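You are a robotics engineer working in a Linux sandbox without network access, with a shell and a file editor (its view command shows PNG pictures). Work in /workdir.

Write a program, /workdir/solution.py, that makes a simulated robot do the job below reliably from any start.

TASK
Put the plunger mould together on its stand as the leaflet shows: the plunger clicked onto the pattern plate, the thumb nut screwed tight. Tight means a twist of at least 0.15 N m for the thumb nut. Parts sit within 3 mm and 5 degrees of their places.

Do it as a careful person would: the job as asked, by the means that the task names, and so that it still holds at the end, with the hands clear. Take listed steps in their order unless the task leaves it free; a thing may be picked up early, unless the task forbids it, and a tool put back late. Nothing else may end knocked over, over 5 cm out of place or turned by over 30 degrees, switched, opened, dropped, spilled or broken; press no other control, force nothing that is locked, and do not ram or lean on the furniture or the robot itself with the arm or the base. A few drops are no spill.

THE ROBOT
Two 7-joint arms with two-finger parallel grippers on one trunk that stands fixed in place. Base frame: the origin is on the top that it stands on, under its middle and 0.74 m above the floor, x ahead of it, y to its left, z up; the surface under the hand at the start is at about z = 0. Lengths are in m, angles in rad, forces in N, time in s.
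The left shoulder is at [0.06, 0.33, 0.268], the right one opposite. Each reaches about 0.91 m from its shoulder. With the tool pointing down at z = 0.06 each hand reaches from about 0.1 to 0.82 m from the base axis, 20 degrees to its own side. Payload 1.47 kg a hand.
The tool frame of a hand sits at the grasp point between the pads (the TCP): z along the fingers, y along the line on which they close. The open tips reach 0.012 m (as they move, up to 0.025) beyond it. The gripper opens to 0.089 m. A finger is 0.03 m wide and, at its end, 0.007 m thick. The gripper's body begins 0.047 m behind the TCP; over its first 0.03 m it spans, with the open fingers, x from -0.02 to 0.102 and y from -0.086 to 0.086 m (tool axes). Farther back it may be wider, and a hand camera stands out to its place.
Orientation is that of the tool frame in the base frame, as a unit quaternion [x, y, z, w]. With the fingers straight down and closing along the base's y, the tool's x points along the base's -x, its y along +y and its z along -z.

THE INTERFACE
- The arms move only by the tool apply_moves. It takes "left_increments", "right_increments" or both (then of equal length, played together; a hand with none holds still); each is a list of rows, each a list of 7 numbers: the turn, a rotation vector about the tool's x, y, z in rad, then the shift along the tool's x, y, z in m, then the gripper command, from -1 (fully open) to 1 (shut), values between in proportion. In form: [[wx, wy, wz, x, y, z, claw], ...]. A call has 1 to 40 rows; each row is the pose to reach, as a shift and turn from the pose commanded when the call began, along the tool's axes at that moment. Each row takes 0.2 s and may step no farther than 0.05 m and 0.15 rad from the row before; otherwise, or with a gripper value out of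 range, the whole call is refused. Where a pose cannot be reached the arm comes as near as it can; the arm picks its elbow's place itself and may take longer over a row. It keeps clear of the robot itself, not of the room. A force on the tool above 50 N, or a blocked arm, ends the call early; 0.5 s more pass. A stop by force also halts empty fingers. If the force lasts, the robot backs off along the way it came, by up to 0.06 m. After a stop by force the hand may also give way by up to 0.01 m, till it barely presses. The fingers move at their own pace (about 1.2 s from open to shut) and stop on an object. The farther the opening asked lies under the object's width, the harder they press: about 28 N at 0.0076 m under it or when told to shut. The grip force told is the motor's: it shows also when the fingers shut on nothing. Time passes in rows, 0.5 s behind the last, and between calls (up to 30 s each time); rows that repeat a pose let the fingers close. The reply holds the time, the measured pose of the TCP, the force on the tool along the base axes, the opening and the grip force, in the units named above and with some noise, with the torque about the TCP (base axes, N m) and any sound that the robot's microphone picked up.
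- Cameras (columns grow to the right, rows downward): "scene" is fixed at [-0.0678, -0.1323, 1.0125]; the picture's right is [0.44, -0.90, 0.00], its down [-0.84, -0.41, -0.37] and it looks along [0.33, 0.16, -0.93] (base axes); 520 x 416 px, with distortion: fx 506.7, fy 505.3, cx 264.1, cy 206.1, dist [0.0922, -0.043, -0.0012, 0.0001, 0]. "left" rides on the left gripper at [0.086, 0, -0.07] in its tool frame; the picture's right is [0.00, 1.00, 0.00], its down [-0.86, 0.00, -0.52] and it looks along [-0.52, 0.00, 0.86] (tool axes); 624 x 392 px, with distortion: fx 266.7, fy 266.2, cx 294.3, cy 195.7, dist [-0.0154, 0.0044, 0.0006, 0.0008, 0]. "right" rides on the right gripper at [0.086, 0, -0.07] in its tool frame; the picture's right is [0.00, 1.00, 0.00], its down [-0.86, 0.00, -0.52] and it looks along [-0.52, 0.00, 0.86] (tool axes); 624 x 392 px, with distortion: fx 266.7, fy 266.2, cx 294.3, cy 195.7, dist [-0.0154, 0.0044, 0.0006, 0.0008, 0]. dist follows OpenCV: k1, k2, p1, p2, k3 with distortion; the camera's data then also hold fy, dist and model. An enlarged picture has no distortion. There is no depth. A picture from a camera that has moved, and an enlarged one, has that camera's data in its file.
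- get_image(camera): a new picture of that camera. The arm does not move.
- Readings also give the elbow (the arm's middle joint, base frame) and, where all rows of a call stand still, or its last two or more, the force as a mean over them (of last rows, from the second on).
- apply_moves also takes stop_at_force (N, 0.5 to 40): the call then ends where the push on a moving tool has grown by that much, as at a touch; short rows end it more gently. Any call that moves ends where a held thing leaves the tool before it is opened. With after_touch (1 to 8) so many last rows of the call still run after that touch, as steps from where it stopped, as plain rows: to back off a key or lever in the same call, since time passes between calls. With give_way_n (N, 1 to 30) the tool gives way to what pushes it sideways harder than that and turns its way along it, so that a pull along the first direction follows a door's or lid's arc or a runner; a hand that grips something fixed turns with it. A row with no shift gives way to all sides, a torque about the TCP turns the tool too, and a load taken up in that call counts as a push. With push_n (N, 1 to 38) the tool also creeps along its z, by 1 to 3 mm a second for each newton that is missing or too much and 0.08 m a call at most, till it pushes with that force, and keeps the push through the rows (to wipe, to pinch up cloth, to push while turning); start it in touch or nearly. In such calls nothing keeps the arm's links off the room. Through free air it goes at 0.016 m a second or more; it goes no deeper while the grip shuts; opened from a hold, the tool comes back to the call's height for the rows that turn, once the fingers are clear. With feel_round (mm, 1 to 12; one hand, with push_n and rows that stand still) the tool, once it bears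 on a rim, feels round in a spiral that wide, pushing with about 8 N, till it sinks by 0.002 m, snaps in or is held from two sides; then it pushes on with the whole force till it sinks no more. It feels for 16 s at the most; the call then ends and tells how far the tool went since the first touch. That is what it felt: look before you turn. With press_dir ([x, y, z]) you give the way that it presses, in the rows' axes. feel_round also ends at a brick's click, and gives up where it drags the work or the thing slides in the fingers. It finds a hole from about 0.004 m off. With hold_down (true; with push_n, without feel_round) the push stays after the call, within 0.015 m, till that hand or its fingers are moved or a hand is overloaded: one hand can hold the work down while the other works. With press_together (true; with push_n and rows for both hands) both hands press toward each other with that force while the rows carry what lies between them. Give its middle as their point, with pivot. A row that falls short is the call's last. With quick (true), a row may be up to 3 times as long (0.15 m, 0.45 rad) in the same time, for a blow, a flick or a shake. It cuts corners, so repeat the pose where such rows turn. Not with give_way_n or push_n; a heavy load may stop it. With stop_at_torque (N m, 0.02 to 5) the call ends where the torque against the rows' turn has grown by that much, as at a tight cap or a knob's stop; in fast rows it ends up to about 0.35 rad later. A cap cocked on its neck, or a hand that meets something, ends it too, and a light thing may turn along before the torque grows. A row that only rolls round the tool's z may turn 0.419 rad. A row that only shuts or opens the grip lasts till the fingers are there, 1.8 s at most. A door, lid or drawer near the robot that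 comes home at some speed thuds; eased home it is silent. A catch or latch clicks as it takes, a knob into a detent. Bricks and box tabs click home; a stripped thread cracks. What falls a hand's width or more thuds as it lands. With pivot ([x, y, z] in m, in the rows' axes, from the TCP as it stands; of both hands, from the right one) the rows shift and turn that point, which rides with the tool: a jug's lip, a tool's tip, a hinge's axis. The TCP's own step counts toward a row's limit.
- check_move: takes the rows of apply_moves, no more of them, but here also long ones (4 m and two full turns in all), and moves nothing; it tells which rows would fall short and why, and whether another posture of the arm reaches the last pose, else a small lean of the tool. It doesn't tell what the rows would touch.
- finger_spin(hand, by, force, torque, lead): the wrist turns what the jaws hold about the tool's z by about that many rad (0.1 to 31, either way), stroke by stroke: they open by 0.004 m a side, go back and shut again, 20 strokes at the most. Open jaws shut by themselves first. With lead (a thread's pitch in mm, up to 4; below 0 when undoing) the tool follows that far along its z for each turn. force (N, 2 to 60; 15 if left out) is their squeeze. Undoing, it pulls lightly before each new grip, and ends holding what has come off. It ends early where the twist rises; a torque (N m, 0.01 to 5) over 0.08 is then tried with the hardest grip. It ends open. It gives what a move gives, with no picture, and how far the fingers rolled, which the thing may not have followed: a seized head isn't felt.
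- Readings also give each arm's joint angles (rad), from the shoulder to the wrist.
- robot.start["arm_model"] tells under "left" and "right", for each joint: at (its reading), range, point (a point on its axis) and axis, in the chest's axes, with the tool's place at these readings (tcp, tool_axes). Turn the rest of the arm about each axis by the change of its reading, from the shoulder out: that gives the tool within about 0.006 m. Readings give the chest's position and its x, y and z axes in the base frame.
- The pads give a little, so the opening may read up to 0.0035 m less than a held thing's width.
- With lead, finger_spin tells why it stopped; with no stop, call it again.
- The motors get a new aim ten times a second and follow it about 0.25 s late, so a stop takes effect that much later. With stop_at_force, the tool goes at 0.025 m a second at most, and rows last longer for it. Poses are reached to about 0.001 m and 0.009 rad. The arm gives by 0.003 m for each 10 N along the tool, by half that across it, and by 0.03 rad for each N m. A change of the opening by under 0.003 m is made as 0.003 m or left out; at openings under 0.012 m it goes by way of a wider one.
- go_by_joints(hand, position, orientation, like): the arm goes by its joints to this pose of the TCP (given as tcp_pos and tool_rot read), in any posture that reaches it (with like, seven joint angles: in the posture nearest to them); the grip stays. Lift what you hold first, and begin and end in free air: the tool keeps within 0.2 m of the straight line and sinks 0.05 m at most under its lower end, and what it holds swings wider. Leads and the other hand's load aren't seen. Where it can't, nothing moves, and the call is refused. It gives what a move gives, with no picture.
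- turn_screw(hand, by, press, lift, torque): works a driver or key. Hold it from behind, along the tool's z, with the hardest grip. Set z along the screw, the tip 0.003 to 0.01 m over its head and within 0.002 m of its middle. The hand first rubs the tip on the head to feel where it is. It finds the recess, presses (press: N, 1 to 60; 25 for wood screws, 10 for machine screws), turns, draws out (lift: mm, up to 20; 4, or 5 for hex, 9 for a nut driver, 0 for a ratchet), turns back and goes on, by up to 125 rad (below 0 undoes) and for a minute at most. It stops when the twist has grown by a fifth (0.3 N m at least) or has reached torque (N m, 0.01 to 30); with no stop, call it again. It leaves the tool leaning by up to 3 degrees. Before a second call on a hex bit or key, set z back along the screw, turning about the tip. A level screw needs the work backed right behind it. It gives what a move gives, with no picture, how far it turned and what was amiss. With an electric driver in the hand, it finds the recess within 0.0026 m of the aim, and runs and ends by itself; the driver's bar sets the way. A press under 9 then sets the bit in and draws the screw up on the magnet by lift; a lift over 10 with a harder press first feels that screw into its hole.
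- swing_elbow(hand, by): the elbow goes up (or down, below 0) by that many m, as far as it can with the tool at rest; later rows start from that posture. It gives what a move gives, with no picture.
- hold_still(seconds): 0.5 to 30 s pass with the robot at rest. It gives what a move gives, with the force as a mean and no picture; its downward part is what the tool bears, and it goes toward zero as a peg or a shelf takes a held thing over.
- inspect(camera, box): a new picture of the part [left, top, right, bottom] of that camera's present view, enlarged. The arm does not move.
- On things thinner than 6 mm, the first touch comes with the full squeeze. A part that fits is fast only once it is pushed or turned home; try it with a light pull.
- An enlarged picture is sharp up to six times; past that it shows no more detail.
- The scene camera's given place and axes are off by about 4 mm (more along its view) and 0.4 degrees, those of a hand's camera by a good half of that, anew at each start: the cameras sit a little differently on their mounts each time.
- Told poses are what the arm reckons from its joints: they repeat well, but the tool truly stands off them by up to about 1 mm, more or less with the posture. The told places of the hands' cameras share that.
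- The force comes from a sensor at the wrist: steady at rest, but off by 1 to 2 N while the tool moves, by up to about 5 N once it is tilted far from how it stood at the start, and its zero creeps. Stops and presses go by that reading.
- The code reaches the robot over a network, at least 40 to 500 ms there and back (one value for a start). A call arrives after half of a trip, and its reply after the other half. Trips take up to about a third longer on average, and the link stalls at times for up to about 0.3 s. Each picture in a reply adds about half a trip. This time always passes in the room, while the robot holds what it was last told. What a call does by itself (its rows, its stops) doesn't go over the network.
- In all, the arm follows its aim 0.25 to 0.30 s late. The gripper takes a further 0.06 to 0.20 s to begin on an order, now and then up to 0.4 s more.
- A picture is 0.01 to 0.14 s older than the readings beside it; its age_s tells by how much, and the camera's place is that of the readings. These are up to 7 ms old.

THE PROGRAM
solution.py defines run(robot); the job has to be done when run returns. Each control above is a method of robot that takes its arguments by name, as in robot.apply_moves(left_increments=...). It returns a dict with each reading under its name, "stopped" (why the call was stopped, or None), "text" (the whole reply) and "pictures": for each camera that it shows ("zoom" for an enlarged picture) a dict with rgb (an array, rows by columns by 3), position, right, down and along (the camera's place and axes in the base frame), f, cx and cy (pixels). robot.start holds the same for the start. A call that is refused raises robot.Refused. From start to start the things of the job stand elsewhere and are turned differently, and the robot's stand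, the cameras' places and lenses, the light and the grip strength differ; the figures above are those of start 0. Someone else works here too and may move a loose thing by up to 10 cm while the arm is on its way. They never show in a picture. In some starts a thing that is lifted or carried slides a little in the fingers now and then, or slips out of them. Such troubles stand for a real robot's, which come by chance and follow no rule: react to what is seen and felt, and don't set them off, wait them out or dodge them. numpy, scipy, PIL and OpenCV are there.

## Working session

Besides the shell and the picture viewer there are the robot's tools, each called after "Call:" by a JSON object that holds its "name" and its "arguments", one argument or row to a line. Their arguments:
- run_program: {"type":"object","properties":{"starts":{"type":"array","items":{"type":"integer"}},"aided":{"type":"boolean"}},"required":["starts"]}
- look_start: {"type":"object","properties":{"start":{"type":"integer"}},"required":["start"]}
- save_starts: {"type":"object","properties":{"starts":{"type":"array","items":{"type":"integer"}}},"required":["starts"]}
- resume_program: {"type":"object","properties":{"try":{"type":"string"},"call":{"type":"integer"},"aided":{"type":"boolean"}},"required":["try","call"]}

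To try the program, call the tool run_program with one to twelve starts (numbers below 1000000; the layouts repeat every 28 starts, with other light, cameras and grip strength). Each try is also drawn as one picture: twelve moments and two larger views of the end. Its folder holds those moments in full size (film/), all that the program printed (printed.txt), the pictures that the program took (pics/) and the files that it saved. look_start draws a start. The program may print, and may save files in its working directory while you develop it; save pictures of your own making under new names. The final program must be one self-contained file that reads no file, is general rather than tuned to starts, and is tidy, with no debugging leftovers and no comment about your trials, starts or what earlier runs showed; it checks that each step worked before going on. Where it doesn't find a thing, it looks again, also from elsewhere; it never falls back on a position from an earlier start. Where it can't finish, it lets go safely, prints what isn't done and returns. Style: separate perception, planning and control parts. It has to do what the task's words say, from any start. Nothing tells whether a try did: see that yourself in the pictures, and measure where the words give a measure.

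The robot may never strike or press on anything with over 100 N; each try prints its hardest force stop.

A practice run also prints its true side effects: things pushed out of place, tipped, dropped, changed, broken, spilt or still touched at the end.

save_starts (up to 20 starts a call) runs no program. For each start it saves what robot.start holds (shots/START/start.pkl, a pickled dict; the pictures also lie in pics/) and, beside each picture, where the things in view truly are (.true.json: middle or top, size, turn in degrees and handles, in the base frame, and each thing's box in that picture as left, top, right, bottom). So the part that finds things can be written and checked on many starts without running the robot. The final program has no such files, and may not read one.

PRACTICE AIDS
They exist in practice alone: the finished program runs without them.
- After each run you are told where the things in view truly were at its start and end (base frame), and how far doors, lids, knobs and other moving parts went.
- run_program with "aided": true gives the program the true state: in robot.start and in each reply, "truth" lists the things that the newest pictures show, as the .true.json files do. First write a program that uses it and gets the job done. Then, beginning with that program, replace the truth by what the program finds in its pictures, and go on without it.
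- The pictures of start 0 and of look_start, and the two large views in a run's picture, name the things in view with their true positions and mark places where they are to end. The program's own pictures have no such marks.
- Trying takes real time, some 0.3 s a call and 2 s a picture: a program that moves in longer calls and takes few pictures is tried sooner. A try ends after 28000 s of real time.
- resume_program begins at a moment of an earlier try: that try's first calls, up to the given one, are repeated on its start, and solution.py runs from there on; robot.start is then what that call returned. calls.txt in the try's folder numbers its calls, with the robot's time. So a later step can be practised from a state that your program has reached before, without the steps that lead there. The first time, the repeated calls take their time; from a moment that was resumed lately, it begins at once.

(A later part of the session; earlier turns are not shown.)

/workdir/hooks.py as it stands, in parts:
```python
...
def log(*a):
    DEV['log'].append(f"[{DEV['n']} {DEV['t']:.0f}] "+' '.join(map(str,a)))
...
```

Call:
{"name": "run_program", "arguments": {
  "starts": [6,9,21,3],
  "aided": true
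}}

```text
start 6: the program ran to its end; ended at 747 s after 405 calls; force stops 0; side effects: none; picture: runs/022_start6/film.png
truly, at the start (base frame, m): mould stand middle [0.394, 0.277, 0.026], turned 135.0 degrees; pattern plate middle [0.262, 0.194, 0.01], turned -164.0 degrees; mould barrel middle [0.55, 0.399, 0.037], turned 16.0 degrees; coil spring middle [0.18, 0.046, 0.023], turned -44.0 degrees; spring collar middle [0.231, 0.271, 0.005], turned -77.0 degrees; cross handle middle [0.113, 0.108, 0.007], turned -158.0 degrees; plunger middle [0.403, 0.448, 0.014], turned 81.0 degrees; thumb nut middle [0.218, 0.362, 0.01], turned 11.0 degrees; leaflet middle [0.534, 0.007, 0.133], turned -149.0 degrees; peg block middle [0.226, 0.113, 0.014], turned -135.0 degrees
truly, at the end (base frame, m): mould stand middle [0.394, 0.277, 0.026], turned 135.0 degrees; mould barrel middle [0.395, 0.278, 0.051], turned -76.0 degrees; coil spring middle [0.395, 0.278, 0.111], turned -105.0 degrees; spring collar middle [0.395, 0.277, 0.138], turned -112.0 degrees; cross handle middle [0.395, 0.278, 0.151], turned 33.0 degrees; plunger middle [0.395, 0.277, 0.115], turned 26.0 degrees; thumb nut middle [0.395, 0.277, 0.167], turned -64.0 degrees; leaflet middle [0.534, 0.007, 0.133], turned -149.0 degrees; peg block middle [0.226, 0.113, 0.014], turned -135.0 degrees
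The mould is put together and the thumb nut is tight.
calls 405 t 746.9 cpu 64

start 9: the program ran to its end; ended at 953 s after 472 calls; force stops 0; side effects: none; picture: runs/022_start9/film.png
truly, at the start (base frame, m): mould stand middle [0.176, 0.276, 0.026], turned 60.0 degrees; pattern plate middle [0.286, 0.366, 0.01], turned -121.0 degrees; mould barrel middle [0.414, 0.184, 0.037], turned 97.0 degrees; coil spring middle [0.165, -0.04, 0.023], turned 121.0 degrees; spring collar middle [0.048, 0.078, 0.005], turned 113.0 degrees; cross handle middle [0.287, 0.196, 0.007], turned -81.0 degrees; plunger middle [0.42, 0.401, 0.014], turned 67.0 degrees; leaflet middle [0.56, 0.073, 0.133], turned -142.0 degrees; peg block middle [0.226, 0.113, 0.014], turned -135.0 degrees
truly, at the end (base frame, m): mould stand middle [0.196, 0.242, 0.026], turned 60.0 degrees; mould barrel middle [0.195, 0.242, 0.051], turned -72.0 degrees; coil spring middle [0.195, 0.241, 0.111], turned -59.0 degrees; spring collar middle [0.195, 0.241, 0.138], turned -11.0 degrees; cross handle middle [0.195, 0.241, 0.151], turned 49.0 degrees; plunger middle [0.195, 0.241, 0.115], turned -47.0 degrees; thumb nut middle [0.195, 0.241, 0.167], turned -161.0 degrees; leaflet middle [0.56, 0.073, 0.133], turned -142.0 degrees; peg block middle [0.226, 0.113, 0.014], turned -135.0 degrees
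A step went wrong: the plunger is not where it was.
A step went wrong: the spring has slid in the fingers.
The mould is put together and the thumb nut is tight.
calls 472 t 953.2 cpu 135

start 21: the program ran to its end; ended at 643 s after 395 calls; force stops 0; side effects: none; picture: runs/022_start21/film.png
truly, at the start (base frame, m): mould stand middle [0.216, 0.36, 0.026], turned 90.0 degrees; pattern plate middle [0.228, 0.456, 0.01], turned 173.0 degrees; mould barrel middle [0.04, 0.227, 0.037], turned 175.0 degrees; coil spring middle [0.315, 0.351, 0.023], turned 157.0 degrees; spring collar middle [0.058, -0.082, 0.005], turned 16.0 degrees; cross handle middle [0.256, -0.052, 0.007], turned 20.0 degrees; plunger middle [0.068, 0.549, 0.014], turned 147.0 degrees; thumb nut middle [0.257, 0.259, 0.01], turned 45.0 degrees; leaflet middle [0.511, 0.235, 0.133], turned -89.0 degrees; peg block middle [0.23, 0.09, 0.014], turned -90.0 degrees; sealed corn starch tub middle [0.55, -0.25, 0.064], turned -90.0 degrees
truly, at the end (base frame, m): mould stand middle [0.216, 0.36, 0.026], turned 90.0 degrees; pattern plate middle [0.217, 0.361, 0.058], turned 143.0 degrees; mould barrel middle [0.04, 0.227, 0.037], turned 175.0 degrees; coil spring middle [0.315, 0.351, 0.023], turned 157.0 degrees; spring collar middle [0.058, -0.082, 0.005], turned 16.0 degrees; cross handle middle [0.256, -0.052, 0.007], turned 20.0 degrees; plunger middle [0.068, 0.549, 0.014], turned 147.0 degrees; thumb nut middle [0.257, 0.259, 0.01], turned 45.0 degrees; leaflet middle [0.511, 0.235, 0.133], turned -89.0 degrees; peg block middle [0.23, 0.09, 0.014], turned -90.0 degrees; sealed corn starch tub middle [0.55, -0.25, 0.064], turned -90.0 degrees
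A step went wrong: no hand can bring the plunger to the mould.
A step went wrong: no hand can bring the plunger to the mould.
A step went wrong: no hand can bring the plunger to the mould.
A step went wrong: no hand can bring the plunger to the mould.
A step went wrong: no hand can bring the plunger to the mould.
A step went wrong: no hand can bring the plunger to the mould.
A step went wrong: no hand can bring the plunger to the mould.
A step went wrong: no hand can bring the plunger to the mould.
A step went wrong: no hand can bring the plunger to the mould.
A step went wrong: no hand can bring the plunger to the mould.
A step went wrong: no hand can bring the plunger to the mould.
A step went wrong: no hand can bring the plunger to the mould.
A step went wrong: no hand can bring the plunger to the mould.
A step went wrong: no hand can bring the plunger to the mould.
A step went wrong: no hand can bring the plunger to the mould.
A step went wrong: no hand can bring the plunger to the mould.
Not done: the plunger is not on the mould; the barrel is not on the mould; the spring is not on the mould; the collar is not on the mould; the handle is not on the mould; the thumb nut is not on the mould; the thumb nut is not tight.
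calls 395 t 642.5 cpu 96

start 3: the program ran to its end; ended at 1086 s after 673 calls; force stops 0; side effects: none; picture: runs/022_start3/film.png
truly, at the start (base frame, m): mould stand middle [0.095, 0.065, 0.026], turned -49.0 degrees; pattern plate middle [0.465, 0.365, 0.01], turned 132.0 degrees; mould barrel middle [0.399, 0.276, 0.037], turned -113.0 degrees; coil spring middle [0.267, 0.164, 0.008], turned -62.0 degrees; spring collar middle [0.483, 0.232, 0.005], turned 24.0 degrees; cross handle middle [0.317, 0.231, 0.007], turned -57.0 degrees; plunger middle [0.278, 0.38, 0.014], turned -80.0 degrees; thumb nut middle [0.157, 0.328, 0.01], turned -155.0 degrees; leaflet middle [0.553, 0.088, 0.133], turned -131.0 degrees; peg block middle [0.212, 0.155, 0.014], turned -155.0 degrees
truly, at the end (base frame, m): mould stand middle [0.095, 0.065, 0.026], turned -49.0 degrees; mould barrel middle [0.095, 0.065, 0.051], turned 36.0 degrees; coil spring middle [0.095, 0.065, 0.111], turned -44.0 degrees; spring collar middle [0.095, 0.065, 0.138], turned -45.0 degrees; cross handle middle [0.095, 0.065, 0.151], turned 20.0 degrees; plunger middle [0.095, 0.065, 0.115], turned 20.0 degrees; thumb nut middle [0.157, 0.328, 0.01], turned -155.0 degrees; leaflet middle [0.553, 0.088, 0.133], turned -131.0 degrees
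A step went wrong: no hand can take the spring.
A step went wrong: no hand can take the spring.
A step went wrong: the spring is not where it was.
A step went wrong: no hand can take the spring.
A step went wrong: the spring is not where it was.
A step went wrong: no hand can take the spring.
A step went wrong: the spring is not where it was.
A step went wrong: no hand can take the spring.
A step went wrong: the spring is not where it was.
A step went wrong: no hand can take the spring.
A step went wrong: the right arm falls short of a pose.
A step went wrong: the left arm falls short of a pose.
A step went wrong: the left arm falls short of a pose.
A step went wrong: the left arm falls short of a pose.
A step went wrong: the right arm falls short of a pose.
A step went wrong: the left arm falls short of a pose.
Not done: the thumb nut is not on the mould; the thumb nut is not tight.
calls 673 t 1086.2 cpu 129
```

```bash
cd /workdir; cat > lg.sh <<'E'
#!/bin/bash
# lg.sh RUN from to
awk -v a=$2 -v b=$3 '{n=substr($1,2)+0} n>=a && n<=b' runs/$1/log.txt | sed "s/'stop_at_force'/sf/; s/'stop_at_torque'/st/; s/stopped in row/STOP/; s/ (\(left\|right\) hand)//; s/apply/ap/; s/  */ /g" | cut -c1-${4:-130}
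E
chmod +x lg.sh; ./lg.sh 022_start6 372 405; grep -h "workload\|STOCK" runs/022_start21/log.txt | head -20;  grep -h "TROUBLE\|STOCK\|PLAN" runs/022_start3/log.txt | cut -c1-150 | sed -n 8,60p
```

```text
[372 705] l ap 1 p [396. 277.2 185.7] F [ 1.9 0.5 -0.4] T [17. 3. 12.] g 26.3
[373 706] l ap 1 p [395.8 276.9 185.6] F [ 2.7 1.4 -0.5] T [ 9. 4. 14.] g 26.3
[374 707] l ap 1 p [396.1 277.2 185.5] F [ 1.8 0.4 -0.6] T [12. 5. 15.] g 26.3
[375 708] l ap 1 p [395.7 277.1 185.5] F [ 2.4 1. -0.8] T [10. 4. 15.] g 26.3
[376 709] l ap 1 p [395.8 277.1 185.5] F [ 2.3 0.9 -0.7] T [13. 2. 17.] g 26.3
[377 710] l ap 1 p [396. 277.2 185.5] F [ 1.7 0.1 -0.4] T [10. 6. 16.] g 26.3
[378 711] l ap 1 p [395.8 277.6 185.5] F [ 1.6 -0.1 -0.3] T [10. 4. 14.] g 26.3
[379 712] l ap 1 p [396. 277. 185.5] F [ 2.3 0.8 -0.4] T [12. -2. 18.] g 26.3
[380 713] l ap 1 p [395.6 277.6 185.5] F [ 2.4 -1.2 -0.6] T [11. 2. 15.] g 26.3
[381 714] l ap 1 p [396. 277.4 185.4] F [ 2.2 -1.4 -0.5] T [11. 4. 17.] g 26.3
[382 715] l ap 1 p [395.7 277.1 185.5] F [ 2.7 -0.2 -0.6] T [11. 4. 15.] g 26.3
[383 716] l ap 1 p [396.1 277.2 185.4] F [ 2. -0.6 -0.2] T [ 9. 6. 16.] g 26.3
[384 717] l ap 1 p [395.4 277.1 185.4] F [ 2.8 -0.6 -0.7] T [10. 4. 17.] g 26.3
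[385 718] l ap 1 p [395.4 277.3 185.3] F [ 2.9 -0.6 -0.7] T [ 8. 2. 18.] g 26.3
[386 719] l ap 1 p [396.3 276.8 185.4] F [ 1.9 -1.2 -0.5] T [12. 5. 15.] g 26.3
[387 720] l ap 1 p [395.9 276.8 185.4] F [ 2.5 -1.1 -0.6] T [ 5. 4. 24.] g 26.3
[388 721] l ap 1 p [396.1 276.7 185.4] F [ 1.9 -1.4 -0.5] T [ 8. 3. 28.] g 26.3
[389 722] l ap 5 p [395.8 277. 185.4] F [ 1.7 -0.5 -0.3] T [ 8. 5. -14.] g 26.3
[390 724] l ap 1 p [395.6 277.2 185.3] F [ 0.2 -0.5 -0.7] T [ 8. 4. -1.] g 41.4
[391 725] l ap 2 p [395.3 277.3 216.1] F [ 0.6 -0.2 -0.8] T [ 5. 10. -1.] g 41.4
[392 727] r ap 1 p [358. 253. 145.] F [ 0.7 0.3 -0.8] T [-5. -2. -5.] g 40.0
[393 728] r ap 2 p [332.8 236.8 146. ] F [ 0.7 0.4 -0.4] T [-8. 3. -7.] g 40.0
[394 729] r ap 2 p [305.6 216.1 159.6] F [ 0.9 0.6 -0.7] T [-7. 2. -7.] g 40.0
[396 731] mould collar share 0.92 moved [0.2 1.5 0. ] err [0.5 1.6 0. ]
[396 731] mould stand share 0.00 NONE
[396 731] mould collar share 0.92 moved [0.1 0.1 0. ] err [0.6 1.6 0. ]
[397 731] height thumb nut share 0.78 moved [-1.4 0.5 -0.8] tilt 0.4 err [-1.1 0.6 -0.3] truetilt 0
[398 735] l go_by 0 p [381.3 349.3 303.4] F [ 0.2 -0.5 -0.4] T [7. 3. 0.] g 41.4 dq 0.00
[399 737] l go_by 0 p [353.4 379.1 360.1] F [ 0.4 -0.3 -0.7] T [ 6. 6. -1.] g 41.4 dq 0.01
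[400 739] l ap 1 p [353.4 379. 359.9] F [ 0.4 -0.6 -0.9] T [10. 6. -1.] g 88.8
[401 740] r go_by 0 p [414.7 154.6 236.6] F [ 1.1 0.2 -0.2] T [ -7. 6. -11.] g 40.0 dq 0.02
[402 742] r go_by 0 p [456.4 75.1 273.6] F [ 1.2 -0.3 -0.4] T [-2. 7. -9.] g 40.0 dq 0.02
[403 744] r go_by 0 p [436.4 37.8 299.8] F [ 0.8 -0.5 -0.2] T [ 5. 10. -4.] g 40.0 dq 0.05
[404 745] r go_by 0 p [387.4 53.9 360.4] F [ 0.4 -0.3 -0.2] T [4. 4. 1.] g 40.0 dq 0.09
[405 747] r ap 1 p [387.5 53.9 360.4] F [ 0.1 -0.3 -0.1] T [3. 1. 1.] g 88.8
[18 24] STOCK peg block: err 9 true [230.  90.  14.] tilt 0;
[18 24] workload [218.6 364.8  26. ] 14.4
[18 24] workload [258.6 364.8  26. ] 8.4
[18 24] workload [253.3 384.8  26. ] 8.7
[18 24] workload [184.  384.8  26. ] inf
[18 24] workload [178.6 364.8  26. ] inf
[18 24] workload [184.  344.8  26. ] inf
[18 24] workload [198.6 330.1  26. ] 21.1
[18 24] workload [218.6 324.8  26. ] 11.3
[18 24] workload [238.6 330.1  26. ] 10.0
[18 24] workload [253.3 344.8  26. ] 8.8
[63 120] STOCK peg block: err 9 true [230.  90.  14.] tilt 0;
[92 164] STOCK plunger: err 8 true [ 68. 549.  14.] tilt 102; peg block: err 8 true [230.  90.  14.] tilt 0;
[116 204] STOCK peg block: err 9 true [230.  90.  14.] tilt 0;
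[139 236] STOCK plunger: err 7 true [ 68. 549.  14.] tilt 102; peg block: err 8 true [230.  90.  14.] tilt 0;
[161 271] STOCK peg block: err 9 true [230.  90.  14.] tilt 0;
[188 311] STOCK peg block: err 8 true [230.  90.  14.] tilt 0;
[211 348] STOCK peg block: err 9 true [230.  90.  14.] tilt 0;
[238 392] STOCK peg block: err 8 true [230.  90.  14.] tilt 0;
[260 428] STOCK peg block: err 9 true [230.  90.  14.] tilt 0;
[168 282] STOCK peg block: err 8 true [212. 155.  14.] tilt 0;
[168 282] TROUBLE no hand can take the spring
[189 314] STOCK peg block: err 8 true [212. 155.  14.] tilt 0;
[189 314] PLAN spring left 30 2.3 0.4 [220.    0.   22.5]
[196 331] TROUBLE the spring is not where it was
[219 365] STOCK peg block: err 8 true [212. 155.  14.] tilt 0;
[219 365] TROUBLE no hand can take the spring
[242 400] STOCK peg block: err 8 true [212. 155.  14.] tilt 0;
[242 400] PLAN spring left 30 2.2 0.5 [220.    0.   22.5]
[247 411] TROUBLE the spring is not where it was
[269 443] STOCK peg block: err 8 true [212. 155.  14.] tilt 0;
[269 443] TROUBLE no hand can take the spring
[294 484] STOCK peg block: err 8 true [212. 155.  14.] tilt 0;
[294 484] PLAN spring left 30 2.6 0.5 [220.    0.   22.5]
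[300 498] TROUBLE the spring is not where it was
[324 536] STOCK peg block: err 9 true [212. 155.  14.] tilt 0;
[324 536] TROUBLE no hand can take the spring
[348 571] STOCK peg block: err 8 true [212. 155.  14.] tilt 0;
[348 571] PLAN spring left -65 2.9 2.5 [220.    0.   22.5]
[353 584] TROUBLE the spring is not where it was
[374 614] STOCK peg block: err 9 true [212. 155.  14.] tilt 0;
[374 614] TROUBLE no hand can take the spring
[402 657] STOCK peg block: err 8 true [212. 155.  14.] tilt 0;
[402 657] PLAN spring left -65 2.9 2.5 [220.    0.   22.5]
[423 697] PLAN spring right 0 0.2 1.0 final
[452 744] PLAN collar left 0 1.7 1.1 final
[477 785] PLAN handle left 0 0.3 1.1 final
[500 818] PLAN thumb nut right 30 4.7 1.3 [220.  -40.    9.5]
[509 833] TROUBLE the right arm falls short of a pose
[534 868] STOCK peg block: err 9 true [212. 155.  14.] tilt 0;
[534 868] PLAN thumb nut left 30 4.8 1.4 [220.  -40.    9.5]
[544 886] TROUBLE the left arm falls short of a pose
[565 915] STOCK peg block: err 8 true [212. 155.  14.] tilt 0;
[565 915] PLAN thumb nut left 30 5.0 1.4 [220.  -40.    9.5]
[572 927] TROUBLE the left arm falls short of a pose
[593 956] STOCK peg block: err 8 true [212. 155.  14.] tilt 0;
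[593 956] PLAN thumb nut left 30 4.9 1.4 [220.  -40.    9.5]
[602 972] TROUBLE the left arm falls short of a pose
[622 1000] STOCK peg block: err 8 true [212. 155.  14.] tilt 0;
[622 1000] PLAN thumb nut right 30 4.9 1.4 [220.  -40.    9.5]
[633 1020] TROUBLE the right arm falls short of a pose
[656 1054] STOCK peg block: err 9 true [212. 155.  14.] tilt 0;
[656 1054] PLAN thumb nut left 30 4.8 1.4 [220.  -40.    9.5]
[666 1072] TROUBLE the left arm falls short of a pose
```

```bash
cd /workdir && wc -l src/*.py && cat src/60_job.py
```

```text
    95 src/00_head.py
   134 src/10_things.py
   331 src/20_see.py
   142 src/25_fit.py
    72 src/27_measure.py
   140 src/30_kin.py
   139 src/35_plan.py
   470 src/40_sites.py
   176 src/50_arm.py
   501 src/60_job.py
  2200 total


# =============================================================================
# The job
# =============================================================================

TRIES = 16
TIGHT = 0.26            # the twist that the nut is given (N m)
PITCH = 0.001           # of the nut's thread
THREAD = 0.0055         # how far over its seat the nut is when it has just caught
HANDLE_PLAY = 0.13      # how far the handle turns either way on its square
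NUT_OPENING, HANDLE_OPENING = 0.042, 0.04
# How far over its seat a part may be when the hand has lowered it.
HOME = {PLATE: 0.002, PLUNGER: 0.0055, BARREL: 0.003, SPRING: 0.003, COLLAR: 0.003, HANDLE: 0.003, NUT: 0.0105}
# How far over its seat a part may seem in a picture without hanging on something.
SEEMS_HOME = {PLATE: 0.0035, PLUNGER: np.inf, BARREL: 0.01, SPRING: np.inf, COLLAR: 0.007, HANDLE: 0.008, NUT: np.inf}


class Job:
    def __init__(self, robot):
        self.rig = Rig(robot)
        self.arms = self.rig.arms
        self.world = self.planner = self.site = None
        self.lookouts = {}
        self.stand_settled = self.clicked = self.tight = False

    # ---- Looking round ----

    def sweep(self, arm):
        """Four pictures all round, by rolling the wrist: (picture, the tool's pose, the robot's balls) each."""
        joints, shots = arm.body.joints, []
        for roll in np.copysign(1, joints[6]) * (np.clip(abs(joints[6]), 1.8, 2.9) - np.arange(4) * np.pi / 2):
            arm.follow([arm.body.joints, np.r_[joints[:6], roll]])
            shots.append((arm.picture(), arm.tool, self.rig.robot_balls()))
        return shots

    @staticmethod
    def views_of(arm, shots):
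        return [View(Picture(data, tool @ arm.mount), arm.balance, balls) for data, tool, balls in shots]

    def first_look(self):
        """Look round from over the places where the hands start, and learn the cameras and the table."""
        views = []
        for arm in self.arms.values():
            arm.open(FULL_GAP)
            arm.rise(max(0.36 - arm.tool[2, 3], 0))
            self.lookouts[arm.hand] = arm.body.joints
        for arm in self.arms.values():
            shots = self.sweep(arm)
            arm.mount = camera_mount([data for data, _, _ in shots], arm.body.gap)
            arm.balance = white_balance([Picture(data, tool @ arm.mount) for data, tool, _ in shots])
            views += self.views_of(arm, shots)
        self.world = World(find_table(views), {}, {})
        self.planner = Planner({hand: arm.body for hand, arm in self.arms.items()}, self.world)
        self.take_stock(views)
        if not self.world.mould or any(kind not in self.world.loose for kind in PARTS):
            self.look_round(elsewhere=True)

    def go_up(self, elsewhere=False):
        """Take the hands to where they first looked round from, or to other high places."""
        for hand in sorted(HANDS, key=lambda hand: -self.arms[hand].tool[2, 3]):
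            goals = itertools.chain([] if elsewhere else [self.lookouts[hand]], itertools.islice(self.planner.lookouts(hand), 4))
            if any(self.travel(hand, goal) for goal in goals):
                self.arms[hand].open(FULL_GAP)

    def look_round(self, elsewhere):
        self.go_up(elsewhere)
        self.take_stock([view for hand, arm in self.arms.items() if self.planner.can_roll(hand, arm.body.joints)
                         for view in self.views_of(arm, self.sweep(arm))])

    def take_stock(self, views):
        """Note where the views show the things. What they do not show is taken to be where it was."""
        world = self.world
        known = world.mould.get(STAND)
        riders = [part.moved(inverse(known.frame)) for kind, part in world.mould.items() if kind is not STAND]
        world.loose = find_things(views, world.table, {**world.loose, **world.mould}, riders)
        stand = world.loose.pop(STAND, None)
        if stand and not known:
            world.mould[STAND] = stand
        elif stand and norm(stand.middle - known.middle) > 0.006:
            world.shift_mould(stand.middle - known.middle)

    # ---- Getting about ----

    def travel(self, hand, goal):
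        """Take an arm to a posture; tells whether there was a way."""
        if np.allclose(self.arms[hand].body.joints, goal, atol=0.01):
            return True
        path = self.planner.path(hand, goal)
        try:
            if path is not None:
                self.arms[hand].follow(path)
        except Refusal:
            return False
        return path is not None

    def make_way(self, *sites):
        """Take the idle arm out of the way of the other's sites; tells whether that could be done."""
        idle = other(sites[0].hand)
        return any(self.travel(idle, goal) for goal in self.planner.retreats(idle, np.vstack([site.postures for site in sites])))

    def bring(self, site, alone=True):
        """Take a hand to where it looks at a site."""
        self.site = site
        if (alone and not self.make_way(site)) or not self.travel(site.hand, site.postures[0]):
            raise Trouble(f"the {site.hand} arm finds no way to the {site.part.kind.name}")
        self.rig.rest()

    def lift_clear(self, arm):
        for _ in range(8):
            if not self.planner.is_clear(arm.hand):
                arm.rise(0.03)

    # ---- Looking closely ----

    def blockers(self, arm, *without):
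        """All that may hide something from an arm's camera."""
        return [thing for thing in self.world.things() if thing.kind not in without] + arm.fingers() + ([arm.held] if arm.body.load else [])

    def see_loose(self, arm, part):
        """Measure and note where a loose part is."""
        picture, blockers = arm.close_up(corners_of(part), 0.014), self.blockers(arm, part.kind)
        del self.world.loose[part.kind]
        seen = (measure_hanging if self.world.is_over_mould(part) else measure_resting)(picture, part, blockers)
        if not seen or not has_colour(picture, arm.balance, seen):
            raise Trouble(f"the {part.kind.name} is not where it was")
        self.world.loose[part.kind] = seen
        return seen

    def see_load(self, arm):
        """Measure how the load sits in the fingers; tells whether that is still about as it was taken."""
        held = arm.held
        picture = arm.close_up(corners_of(held), 0.01)
        seen = measure_held(picture, held, arm.tool, arm.body.gap, self.world.things())
        if seen:
            arm.body.load = seen.moved(inverse(arm.tool))
        if held.kind is SPRING and not seen:
            return True
        return seen and angle_between(axis_of(seen.frame), axis_of(held.frame)) < (0.05 if held.kind is NUT else 0.2)

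    def see_mould(self, arm):
        """Measure where the stand is, and how far the parts stand aside on it."""
        world = self.world
        picture = arm.close_up(np.concatenate([corners_of(part) for part in world.mould.values()]), 0.012)
        rounds = [kind for kind in world.mould if kind not in (SPRING, HANDLE, NUT)]

        def aside(kinds, reach):
            return measure_mould(picture, [world.mould[kind] for kind in kinds], self.blockers(arm, *kinds), reach)

        whole = aside(rounds, 0.012)
        if whole is None:
            raise Trouble("the mould is not where it was")
        world.shift_mould(whole)
        if rounds[1:]:
            stand, parts = aside(rounds[:1], 0.002), aside(rounds[1:], 0.002)
            if stand is not None and parts is not None:
                world.shift_mould(stand)
                world.shift_mould(parts - stand, but=STAND)
        if rounds[-1] is PLATE and arm.body.load and not has_colour(picture, arm.balance, world.mould[PLATE]):
            del world.mould[PLATE]
            raise Trouble("the pattern plate is no longer on the stand")

    def see_top(self, arm):
        """Measure more finely where the plunger's tip is, or the nut on it. Gives the picture."""
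        world = self.world
        part = world.mould.get(NUT) or world.mould[PLUNGER]
        picture = arm.close_up(np.array([world.top(), world.top() - 0.03 * Z]), 0.016)
        aside = measure_mould(picture, [part], self.blockers(arm, part.kind), 0.002)
        if aside is not None:
            world.shift_mould(aside, but=STAND)
        elif part.kind is NUT and not has_colour(picture, arm.balance, part):
            del world.mould[NUT]
            raise Trouble("the thumb nut is no longer on the plunger")
        return picture

    def see_square(self, arm, picture, yaw):
        """A yaw of the handle that matches the square under the plunger's tip, up to a stroke on from the given one."""
        shank = Thing(SHANK, self.world.seated(HANDLE, yaw - STROKE / 2).frame)
        return (measure_yaw(picture, shank, self.blockers(arm), np.pi / 2) or shank).yaw

    def see_handle(self, arm, yaw):
        """The handle as it is turned on the mould; of its two yaws, that nearer to the given one."""
        handle = self.world.seated(HANDLE, yaw)
        picture = arm.close_up(circle(HANDLE.radius, 0, 12) + handle.top, 0.008)
        seen = measure_yaw(picture, handle, self.blockers(arm, HANDLE), np.pi)
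        if not seen:
            raise Trouble("the handle is not to be seen on the mould")
        return self.world.seated(HANDLE, seen.yaw)

    def see_seated(self, arm, part, felt_home):
        """Look whether a part sits on the mould, and note it there; or as loose if it hangs too high."""
        world, kind = self.world, part.kind
        rise = 0.015 if felt_home else np.clip(world.top()[2] - SEAT[kind], 0.006, 0.065)
        world.mould.pop(kind, None)
        picture = arm.close_up(np.r_[corners_of(part), corners_of(part) + rise * Z], 0.012)
        seen = measure_height(picture, part, self.blockers(arm), rise, any_yaw=not felt_home)
        if not (seen or felt_home) or not has_colour(picture, arm.balance, seen or part):
            raise Trouble(f"the {kind.name} is not in sight")
        if seen and (seen.frame[2, 3] - SEAT[kind] > SEEMS_HOME[kind] or (kind is PLUNGER and not self.clicked)):
            world.loose[kind] = seen
        else:
            world.mould[kind] = Thing(kind, shift(place_of(part.frame)) @ turn(Z * (seen or part).yaw))

    def look_on_mould(self, kind):
        """Look whether a part that is not on the table has got onto the mould."""
        grip, site = self.planner.viewpoint(kind)
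        arm = self.arms[site.hand]
        arm.open(grip.opening)
        self.bring(site)
        self.see_mould(arm)
        self.see_seated(arm, self.let_go_at(kind), felt_home=False)

    def let_go_at(self, kind, yaw=0.0):
        """A part where the hand leaves it on the mould."""
        return self.world.seated(kind, yaw).moved(shift(Z * THREAD * (kind is NUT)))

    # ---- Moving a part ----

    def grasp(self, arm, tool, width, name):
        """Come up to a thing that is between the open fingers at a pose, and shut on it."""
        if arm.feel(tool, stride=0.004):
            raise Trouble(f"the fingers met something at the {name}")
        arm.shut()
        if abs(arm.body.gap - width) > 0.003:
            raise Trouble(f"the fingers missed the {name}")

    def take(self, site, grip):
        arm, world = self.arms[site.hand], self.world
        arm.open(grip.opening)
        self.bring(site)
        part = self.see_loose(arm, site.part)
        look, hover, bottom = line_to_part(part, placing(grip.load(site.part), part, site.poses[-1]), world.lift(part))
        arm.move(hover)
        self.grasp(arm, bottom, grip.width, part.kind.name)
        load = world.loose.pop(part.kind).moved(inverse(arm.tool))
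        arm.body.load, arm.grip = load.moved(shift(-Y * load.middle[1])), grip
        arm.move(hover)
        arm.move(look)

    def put_down(self, site):
        arm = self.arms[site.hand]
        self.bring(site)
        self.see_load(arm)
        look, hover, bottom = line_to_part(site.part, placing(arm.body.load, site.part, site.poses[-1]), self.world.lift(site.part))
        arm.move(hover)
        unloaded = arm.force
        if not arm.feel(shift(Z * 0.005) @ bottom):
            arm.feel(shift(Z * -0.004) @ bottom, 2.0, 0.001)
        arm.ease(unloaded)
        arm.open(arm.grip.opening)
        self.world.loose[site.part.kind] = site.part
        arm.move(hover)
        arm.move(look)

    def put_on(self, site):
        arm, kind, world = self.arms[site.hand], site.part.kind, self.world
        yaw = site.part.yaw
        self.bring(site)
        if not self.see_load(arm):
            raise Trouble(f"the {kind.name} has slid in the fingers")
        self.see_mould(arm)
        if PLUNGER in world.mould:
            picture = self.see_top(arm)
            yaw = self.see_square(arm, picture, yaw) if kind is HANDLE else yaw
        goal = world.seated(kind, yaw)
        _, hover, bottom = line_to_seat(goal, placing(arm.body.load, goal, site.poses[-1]), world.top(), arm.grip.opening)
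        arm.move(hover)
        arm.feel(shift(Z * (world.top()[2] + 0.004 - SEAT[kind])) @ bottom, stride=0.005)
        unloaded = arm.force
        self.rig.sounds.clear()
        self.lower(arm, bottom, unloaded)
        if kind is PLUNGER:
            self.click(arm)
        world.mould[kind], arm.body.load = self.let_go_at(kind, arm.held.yaw), None
        if kind is NUT:
            arm.press(6)
            arm.roll(STROKE, push_n=6)
        arm.ease(unloaded)
        if kind is PLUNGER:
            self.centre(arm, place_of(bottom))
        arm.open(arm.grip.opening)
        arm.rise(hover[2, 3] - arm.tool[2, 3])
        self.rig.rest()
        self.see_seated(arm, world.mould[kind], felt_home=True)

    def lower(self, arm, bottom, unloaded):
        """Lower the load onto the mould until it is home, feeling round wherever it hangs."""
        kind = arm.body.load.kind

        def to_go():
            return arm.held.frame[2, 3] - SEAT[kind]

        for attempt in range(6):
            arm.feel(shift(Z * -0.002) @ bottom, 3.0, 0.002)
            if attempt and to_go() > HOME[kind]:
                self.see_load(arm)
            if to_go() < HOME[kind]:
                return
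            if kind is HANDLE and to_go() < 0.0155:
                arm.press(5)
                arm.roll(STROKE if attempt % 2 else -STROKE, 0.1, push_n=5)
            else:
                arm.press(8, feel_round=4)
            arm.ease(unloaded)
            bottom = shift(-Z * to_go()) @ arm.tool
        raise Trouble(f"the {kind.name} does not go on")

    def click(self, arm):
        """Press the plunger onto the plate until it is heard to take."""
        for force, options in ((25, {}), (33, {}), (28, {"feel_round": 3})):
            arm.press(force, **options)
            if any("snap" in sound or "click" in sound for sound in self.rig.sounds):
                self.clicked = True
                return
        raise Trouble("the plunger does not click onto the plate")

    def centre(self, arm, aimed):
        """With the plunger in the fingers, taken there by aiming at a point, set the plate in the stand's middle."""
        aside = self.world.off_centre()
        if norm(aside) > 0.0007:
            middle = shift((aimed - aside - place_of(arm.tool)) * (1, 1, 0)) @ arm.tool
            arm.move(shift(Z * 0.002) @ middle)
            arm.feel(middle, 2.0, 0.001)
            self.world.shift_mould(-aside, but=STAND)

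    def fit(self, kind):
        """Put a part on the mould, by way of the table if need be."""
        if kind not in self.world.loose:
            self.look_on_mould(kind)
        for _ in range(7):
            if kind in self.world.mould:
                return
            transfer = self.planner.transfer(self.world.loose[kind])
            self.make_way(transfer.pick, transfer.drop)
            self.take(transfer.pick, transfer.grip)
            (self.put_on if transfer.final else self.put_down)(transfer.drop)
        raise Trouble(f"the {kind.name} does not get onto the mould")

    def settle_stand(self):
        """If the hands cannot work well where the stand is, set it a little aside."""
        found = self.planner.stand_shift()
        if found:
            grip, site, by = found
            arm = self.arms[site.hand]
            arm.open(grip.opening)
            self.bring(site)
            self.see_mould(arm)
            _, hover, bottom = shift(self.world.top() - site.part.top) @ site.poses
            arm.move(hover)
            self.grasp(arm, bottom, grip.width, STAND.name)
            self.stand_settled = True
            if not arm.feel(shift(Z * 0.005) @ bottom, 15.0, 0.001):
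                arm.feel(shift(by + Z * 0.005) @ bottom, 8.0)
            moved = (place_of(arm.tool) - place_of(bottom)) * (1, 1, 0)
            arm.move(shift(moved) @ bottom)
            self.world.shift_mould(moved)
            arm.open(grip.opening)
            arm.move(shift(moved) @ hover)
        self.stand_settled = True

    # ---- Screwing the nut tight ----

    def over_nut(self, arm, site):
        """From where it looks, bring the open hand down round the nut. Gives the tool's pose there."""
        self.see_top(arm)
        bottom = shift((self.world.top() - site.part.top) * (1, 1, 0) + 0.001 * Z) @ site.poses[-1]
        arm.move(shift(Z * 0.03) @ bottom)
        self.grasp(arm, bottom, FITTING_GRIPS[NUT][0].width, NUT.name)
        return bottom

    def swing_handle(self, arm, site, yaw):
        """Turn the nut, which takes the plunger and handle along, until the handle has a yaw."""
        for _ in range(5):
            self.see_mould(arm)
            handle = self.world.mould[HANDLE] = self.see_handle(arm, yaw)
            if abs(wrap(handle.yaw - yaw)) < 0.12:
                return
            to_go = (handle.yaw - yaw) % np.pi
            bottom, strokes = self.over_nut(arm, site), int(np.ceil(to_go / STROKE))
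            for _ in range(strokes):
                arm.regrip(bottom, NUT_OPENING)
                arm.roll(to_go / strokes)
            arm.open(NUT_OPENING)
            arm.rise(0.03)
            arm.move(site.poses[0])
            self.rig.rest()
        raise Trouble("the handle does not turn to where it can be held")

    def screw(self, arm, bottom):
        """Turn the nut stroke by stroke, first with a light push, until it takes the twist."""
        arm.roll(STROKE, push_n=4, stop_at_torque=0.2)
        for _ in range(45):
            unloaded = arm.regrip(bottom, NUT_OPENING)
            if arm.roll(STROKE, 0.14, stop_at_torque=0.2) and self.wrench(arm, bottom, unloaded):
                return
            nut = self.world.mould[NUT]
            self.world.mould[NUT] = nut.moved(shift(-Z * min(PITCH * STROKE / (2 * np.pi), nut.frame[2, 3] - SEAT[NUT])))
        raise Trouble("the thumb nut does not get tight")

    @staticmethod
    def wrench(arm, bottom, unloaded):
        """Turn on in small steps to the end of the stroke; tells whether the nut then took the twist."""
        while abs(arm.miss(bottom)[2]) < STROKE:
            arm.play([(0, 0, 0.03, 0, 0, 0)])
            if (arm.torque - unloaded)[2] > TIGHT:
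                return True
        return False

    def tighten(self):
        """One hand holds the handle while the other screws the nut down on it."""
        hold, twist = self.planner.tightening(self.world.mould[HANDLE].yaw)
        holder, turner = self.arms[hold.hand], self.arms[twist.hand]
        turner.open(NUT_OPENING)
        self.bring(twist)
        self.swing_handle(turner, twist, hold.part.yaw)
        holder.open(HANDLE_OPENING)
        self.bring(hold)
        self.see_mould(holder)
        look, near, held = self.world.mould[HANDLE].frame @ inverse(hold.part.frame) @ hold.poses
        holder.move(near)
        try:
            self.grasp(holder, held, FITTING_GRIPS[HANDLE][0].width, HANDLE.name)
            self.bring(twist, alone=False)
            self.screw(turner, self.over_nut(turner, twist))
            turner.roll(-HANDLE_PLAY - 0.04, 0.04)
        finally:
            turner.open(NUT_OPENING)
            self.lift_clear(turner)
            holder.open(HANDLE_OPENING)
            holder.move(near)
            holder.move(look)
        self.rig.rest()
        nut = self.world.mould[NUT] = self.world.seated(NUT)
        self.see_mould(holder)
        seen = measure_height(holder.close_up(corners_of(nut), 0.015), nut, self.blockers(holder, NUT), 0.009)
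        if seen and seen.frame[2, 3] - SEAT[NUT] > 0.004:
            raise Trouble("the thumb nut binds before it is home")
        self.tight = True

    # ---- The whole job ----

    def carry_on(self):
        """Do all that is left of the job."""
        if not self.world:
            self.first_look()
        if not self.world.mould:
            raise Trouble("the stand is not in sight")
        if not self.stand_settled:
            self.settle_stand()
        for kind in PARTS:
            if kind not in self.world.mould:
                self.fit(kind)
        self.tighten()

    def free_hands(self):
        """Let go of what is not a load, lift the hands clear, the higher one first, and put loads down."""
        for arm in sorted(self.arms.values(), key=lambda arm: -arm.tool[2, 3]):
            if arm.claw == SHUT and not arm.body.load:
                arm.open(min(arm.body.gap + 0.016, FULL_GAP))
            self.lift_clear(arm)
        for hand, arm in self.arms.items():
            if arm.body.load:
                self.put_down(self.planner.aside(hand, arm.grip))

    def recover(self, elsewhere):
        """After a step went wrong: shun its site, free the hands and see anew where things are."""
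        if self.site:
            self.planner.failed.append(self.site)
            self.site = None
        if self.world:
            self.free_hands()
            self.look_round(elsewhere)

    def leave(self):
        """End with empty hands, high over the table."""
        if self.world:
            self.free_hands()
            self.go_up()

    def undone(self):
        fitted = self.world.mould if self.world else {}
        return [f"the {kind.name} is not on the mould" for kind in PARTS if kind not in fitted] + ["the thumb nut is not tight"] * (not self.tight)


def run(robot):
    job = Job(robot)
    for attempt in range(TRIES):
        try:
            if attempt:
                job.recover(elsewhere=attempt % 2 == 0)
            job.carry_on()
            break
        except Trouble as trouble:
            print(f"A step went wrong: {trouble}.")
    for _ in range(3):
        try:
            job.leave()
            break
        except Trouble as trouble:
            print(f"While leaving: {trouble}.")
    print("Not done: " + "; ".join(job.undone()) + "." if job.undone() else "The mould is put together and the thumb nut is tight.")
```

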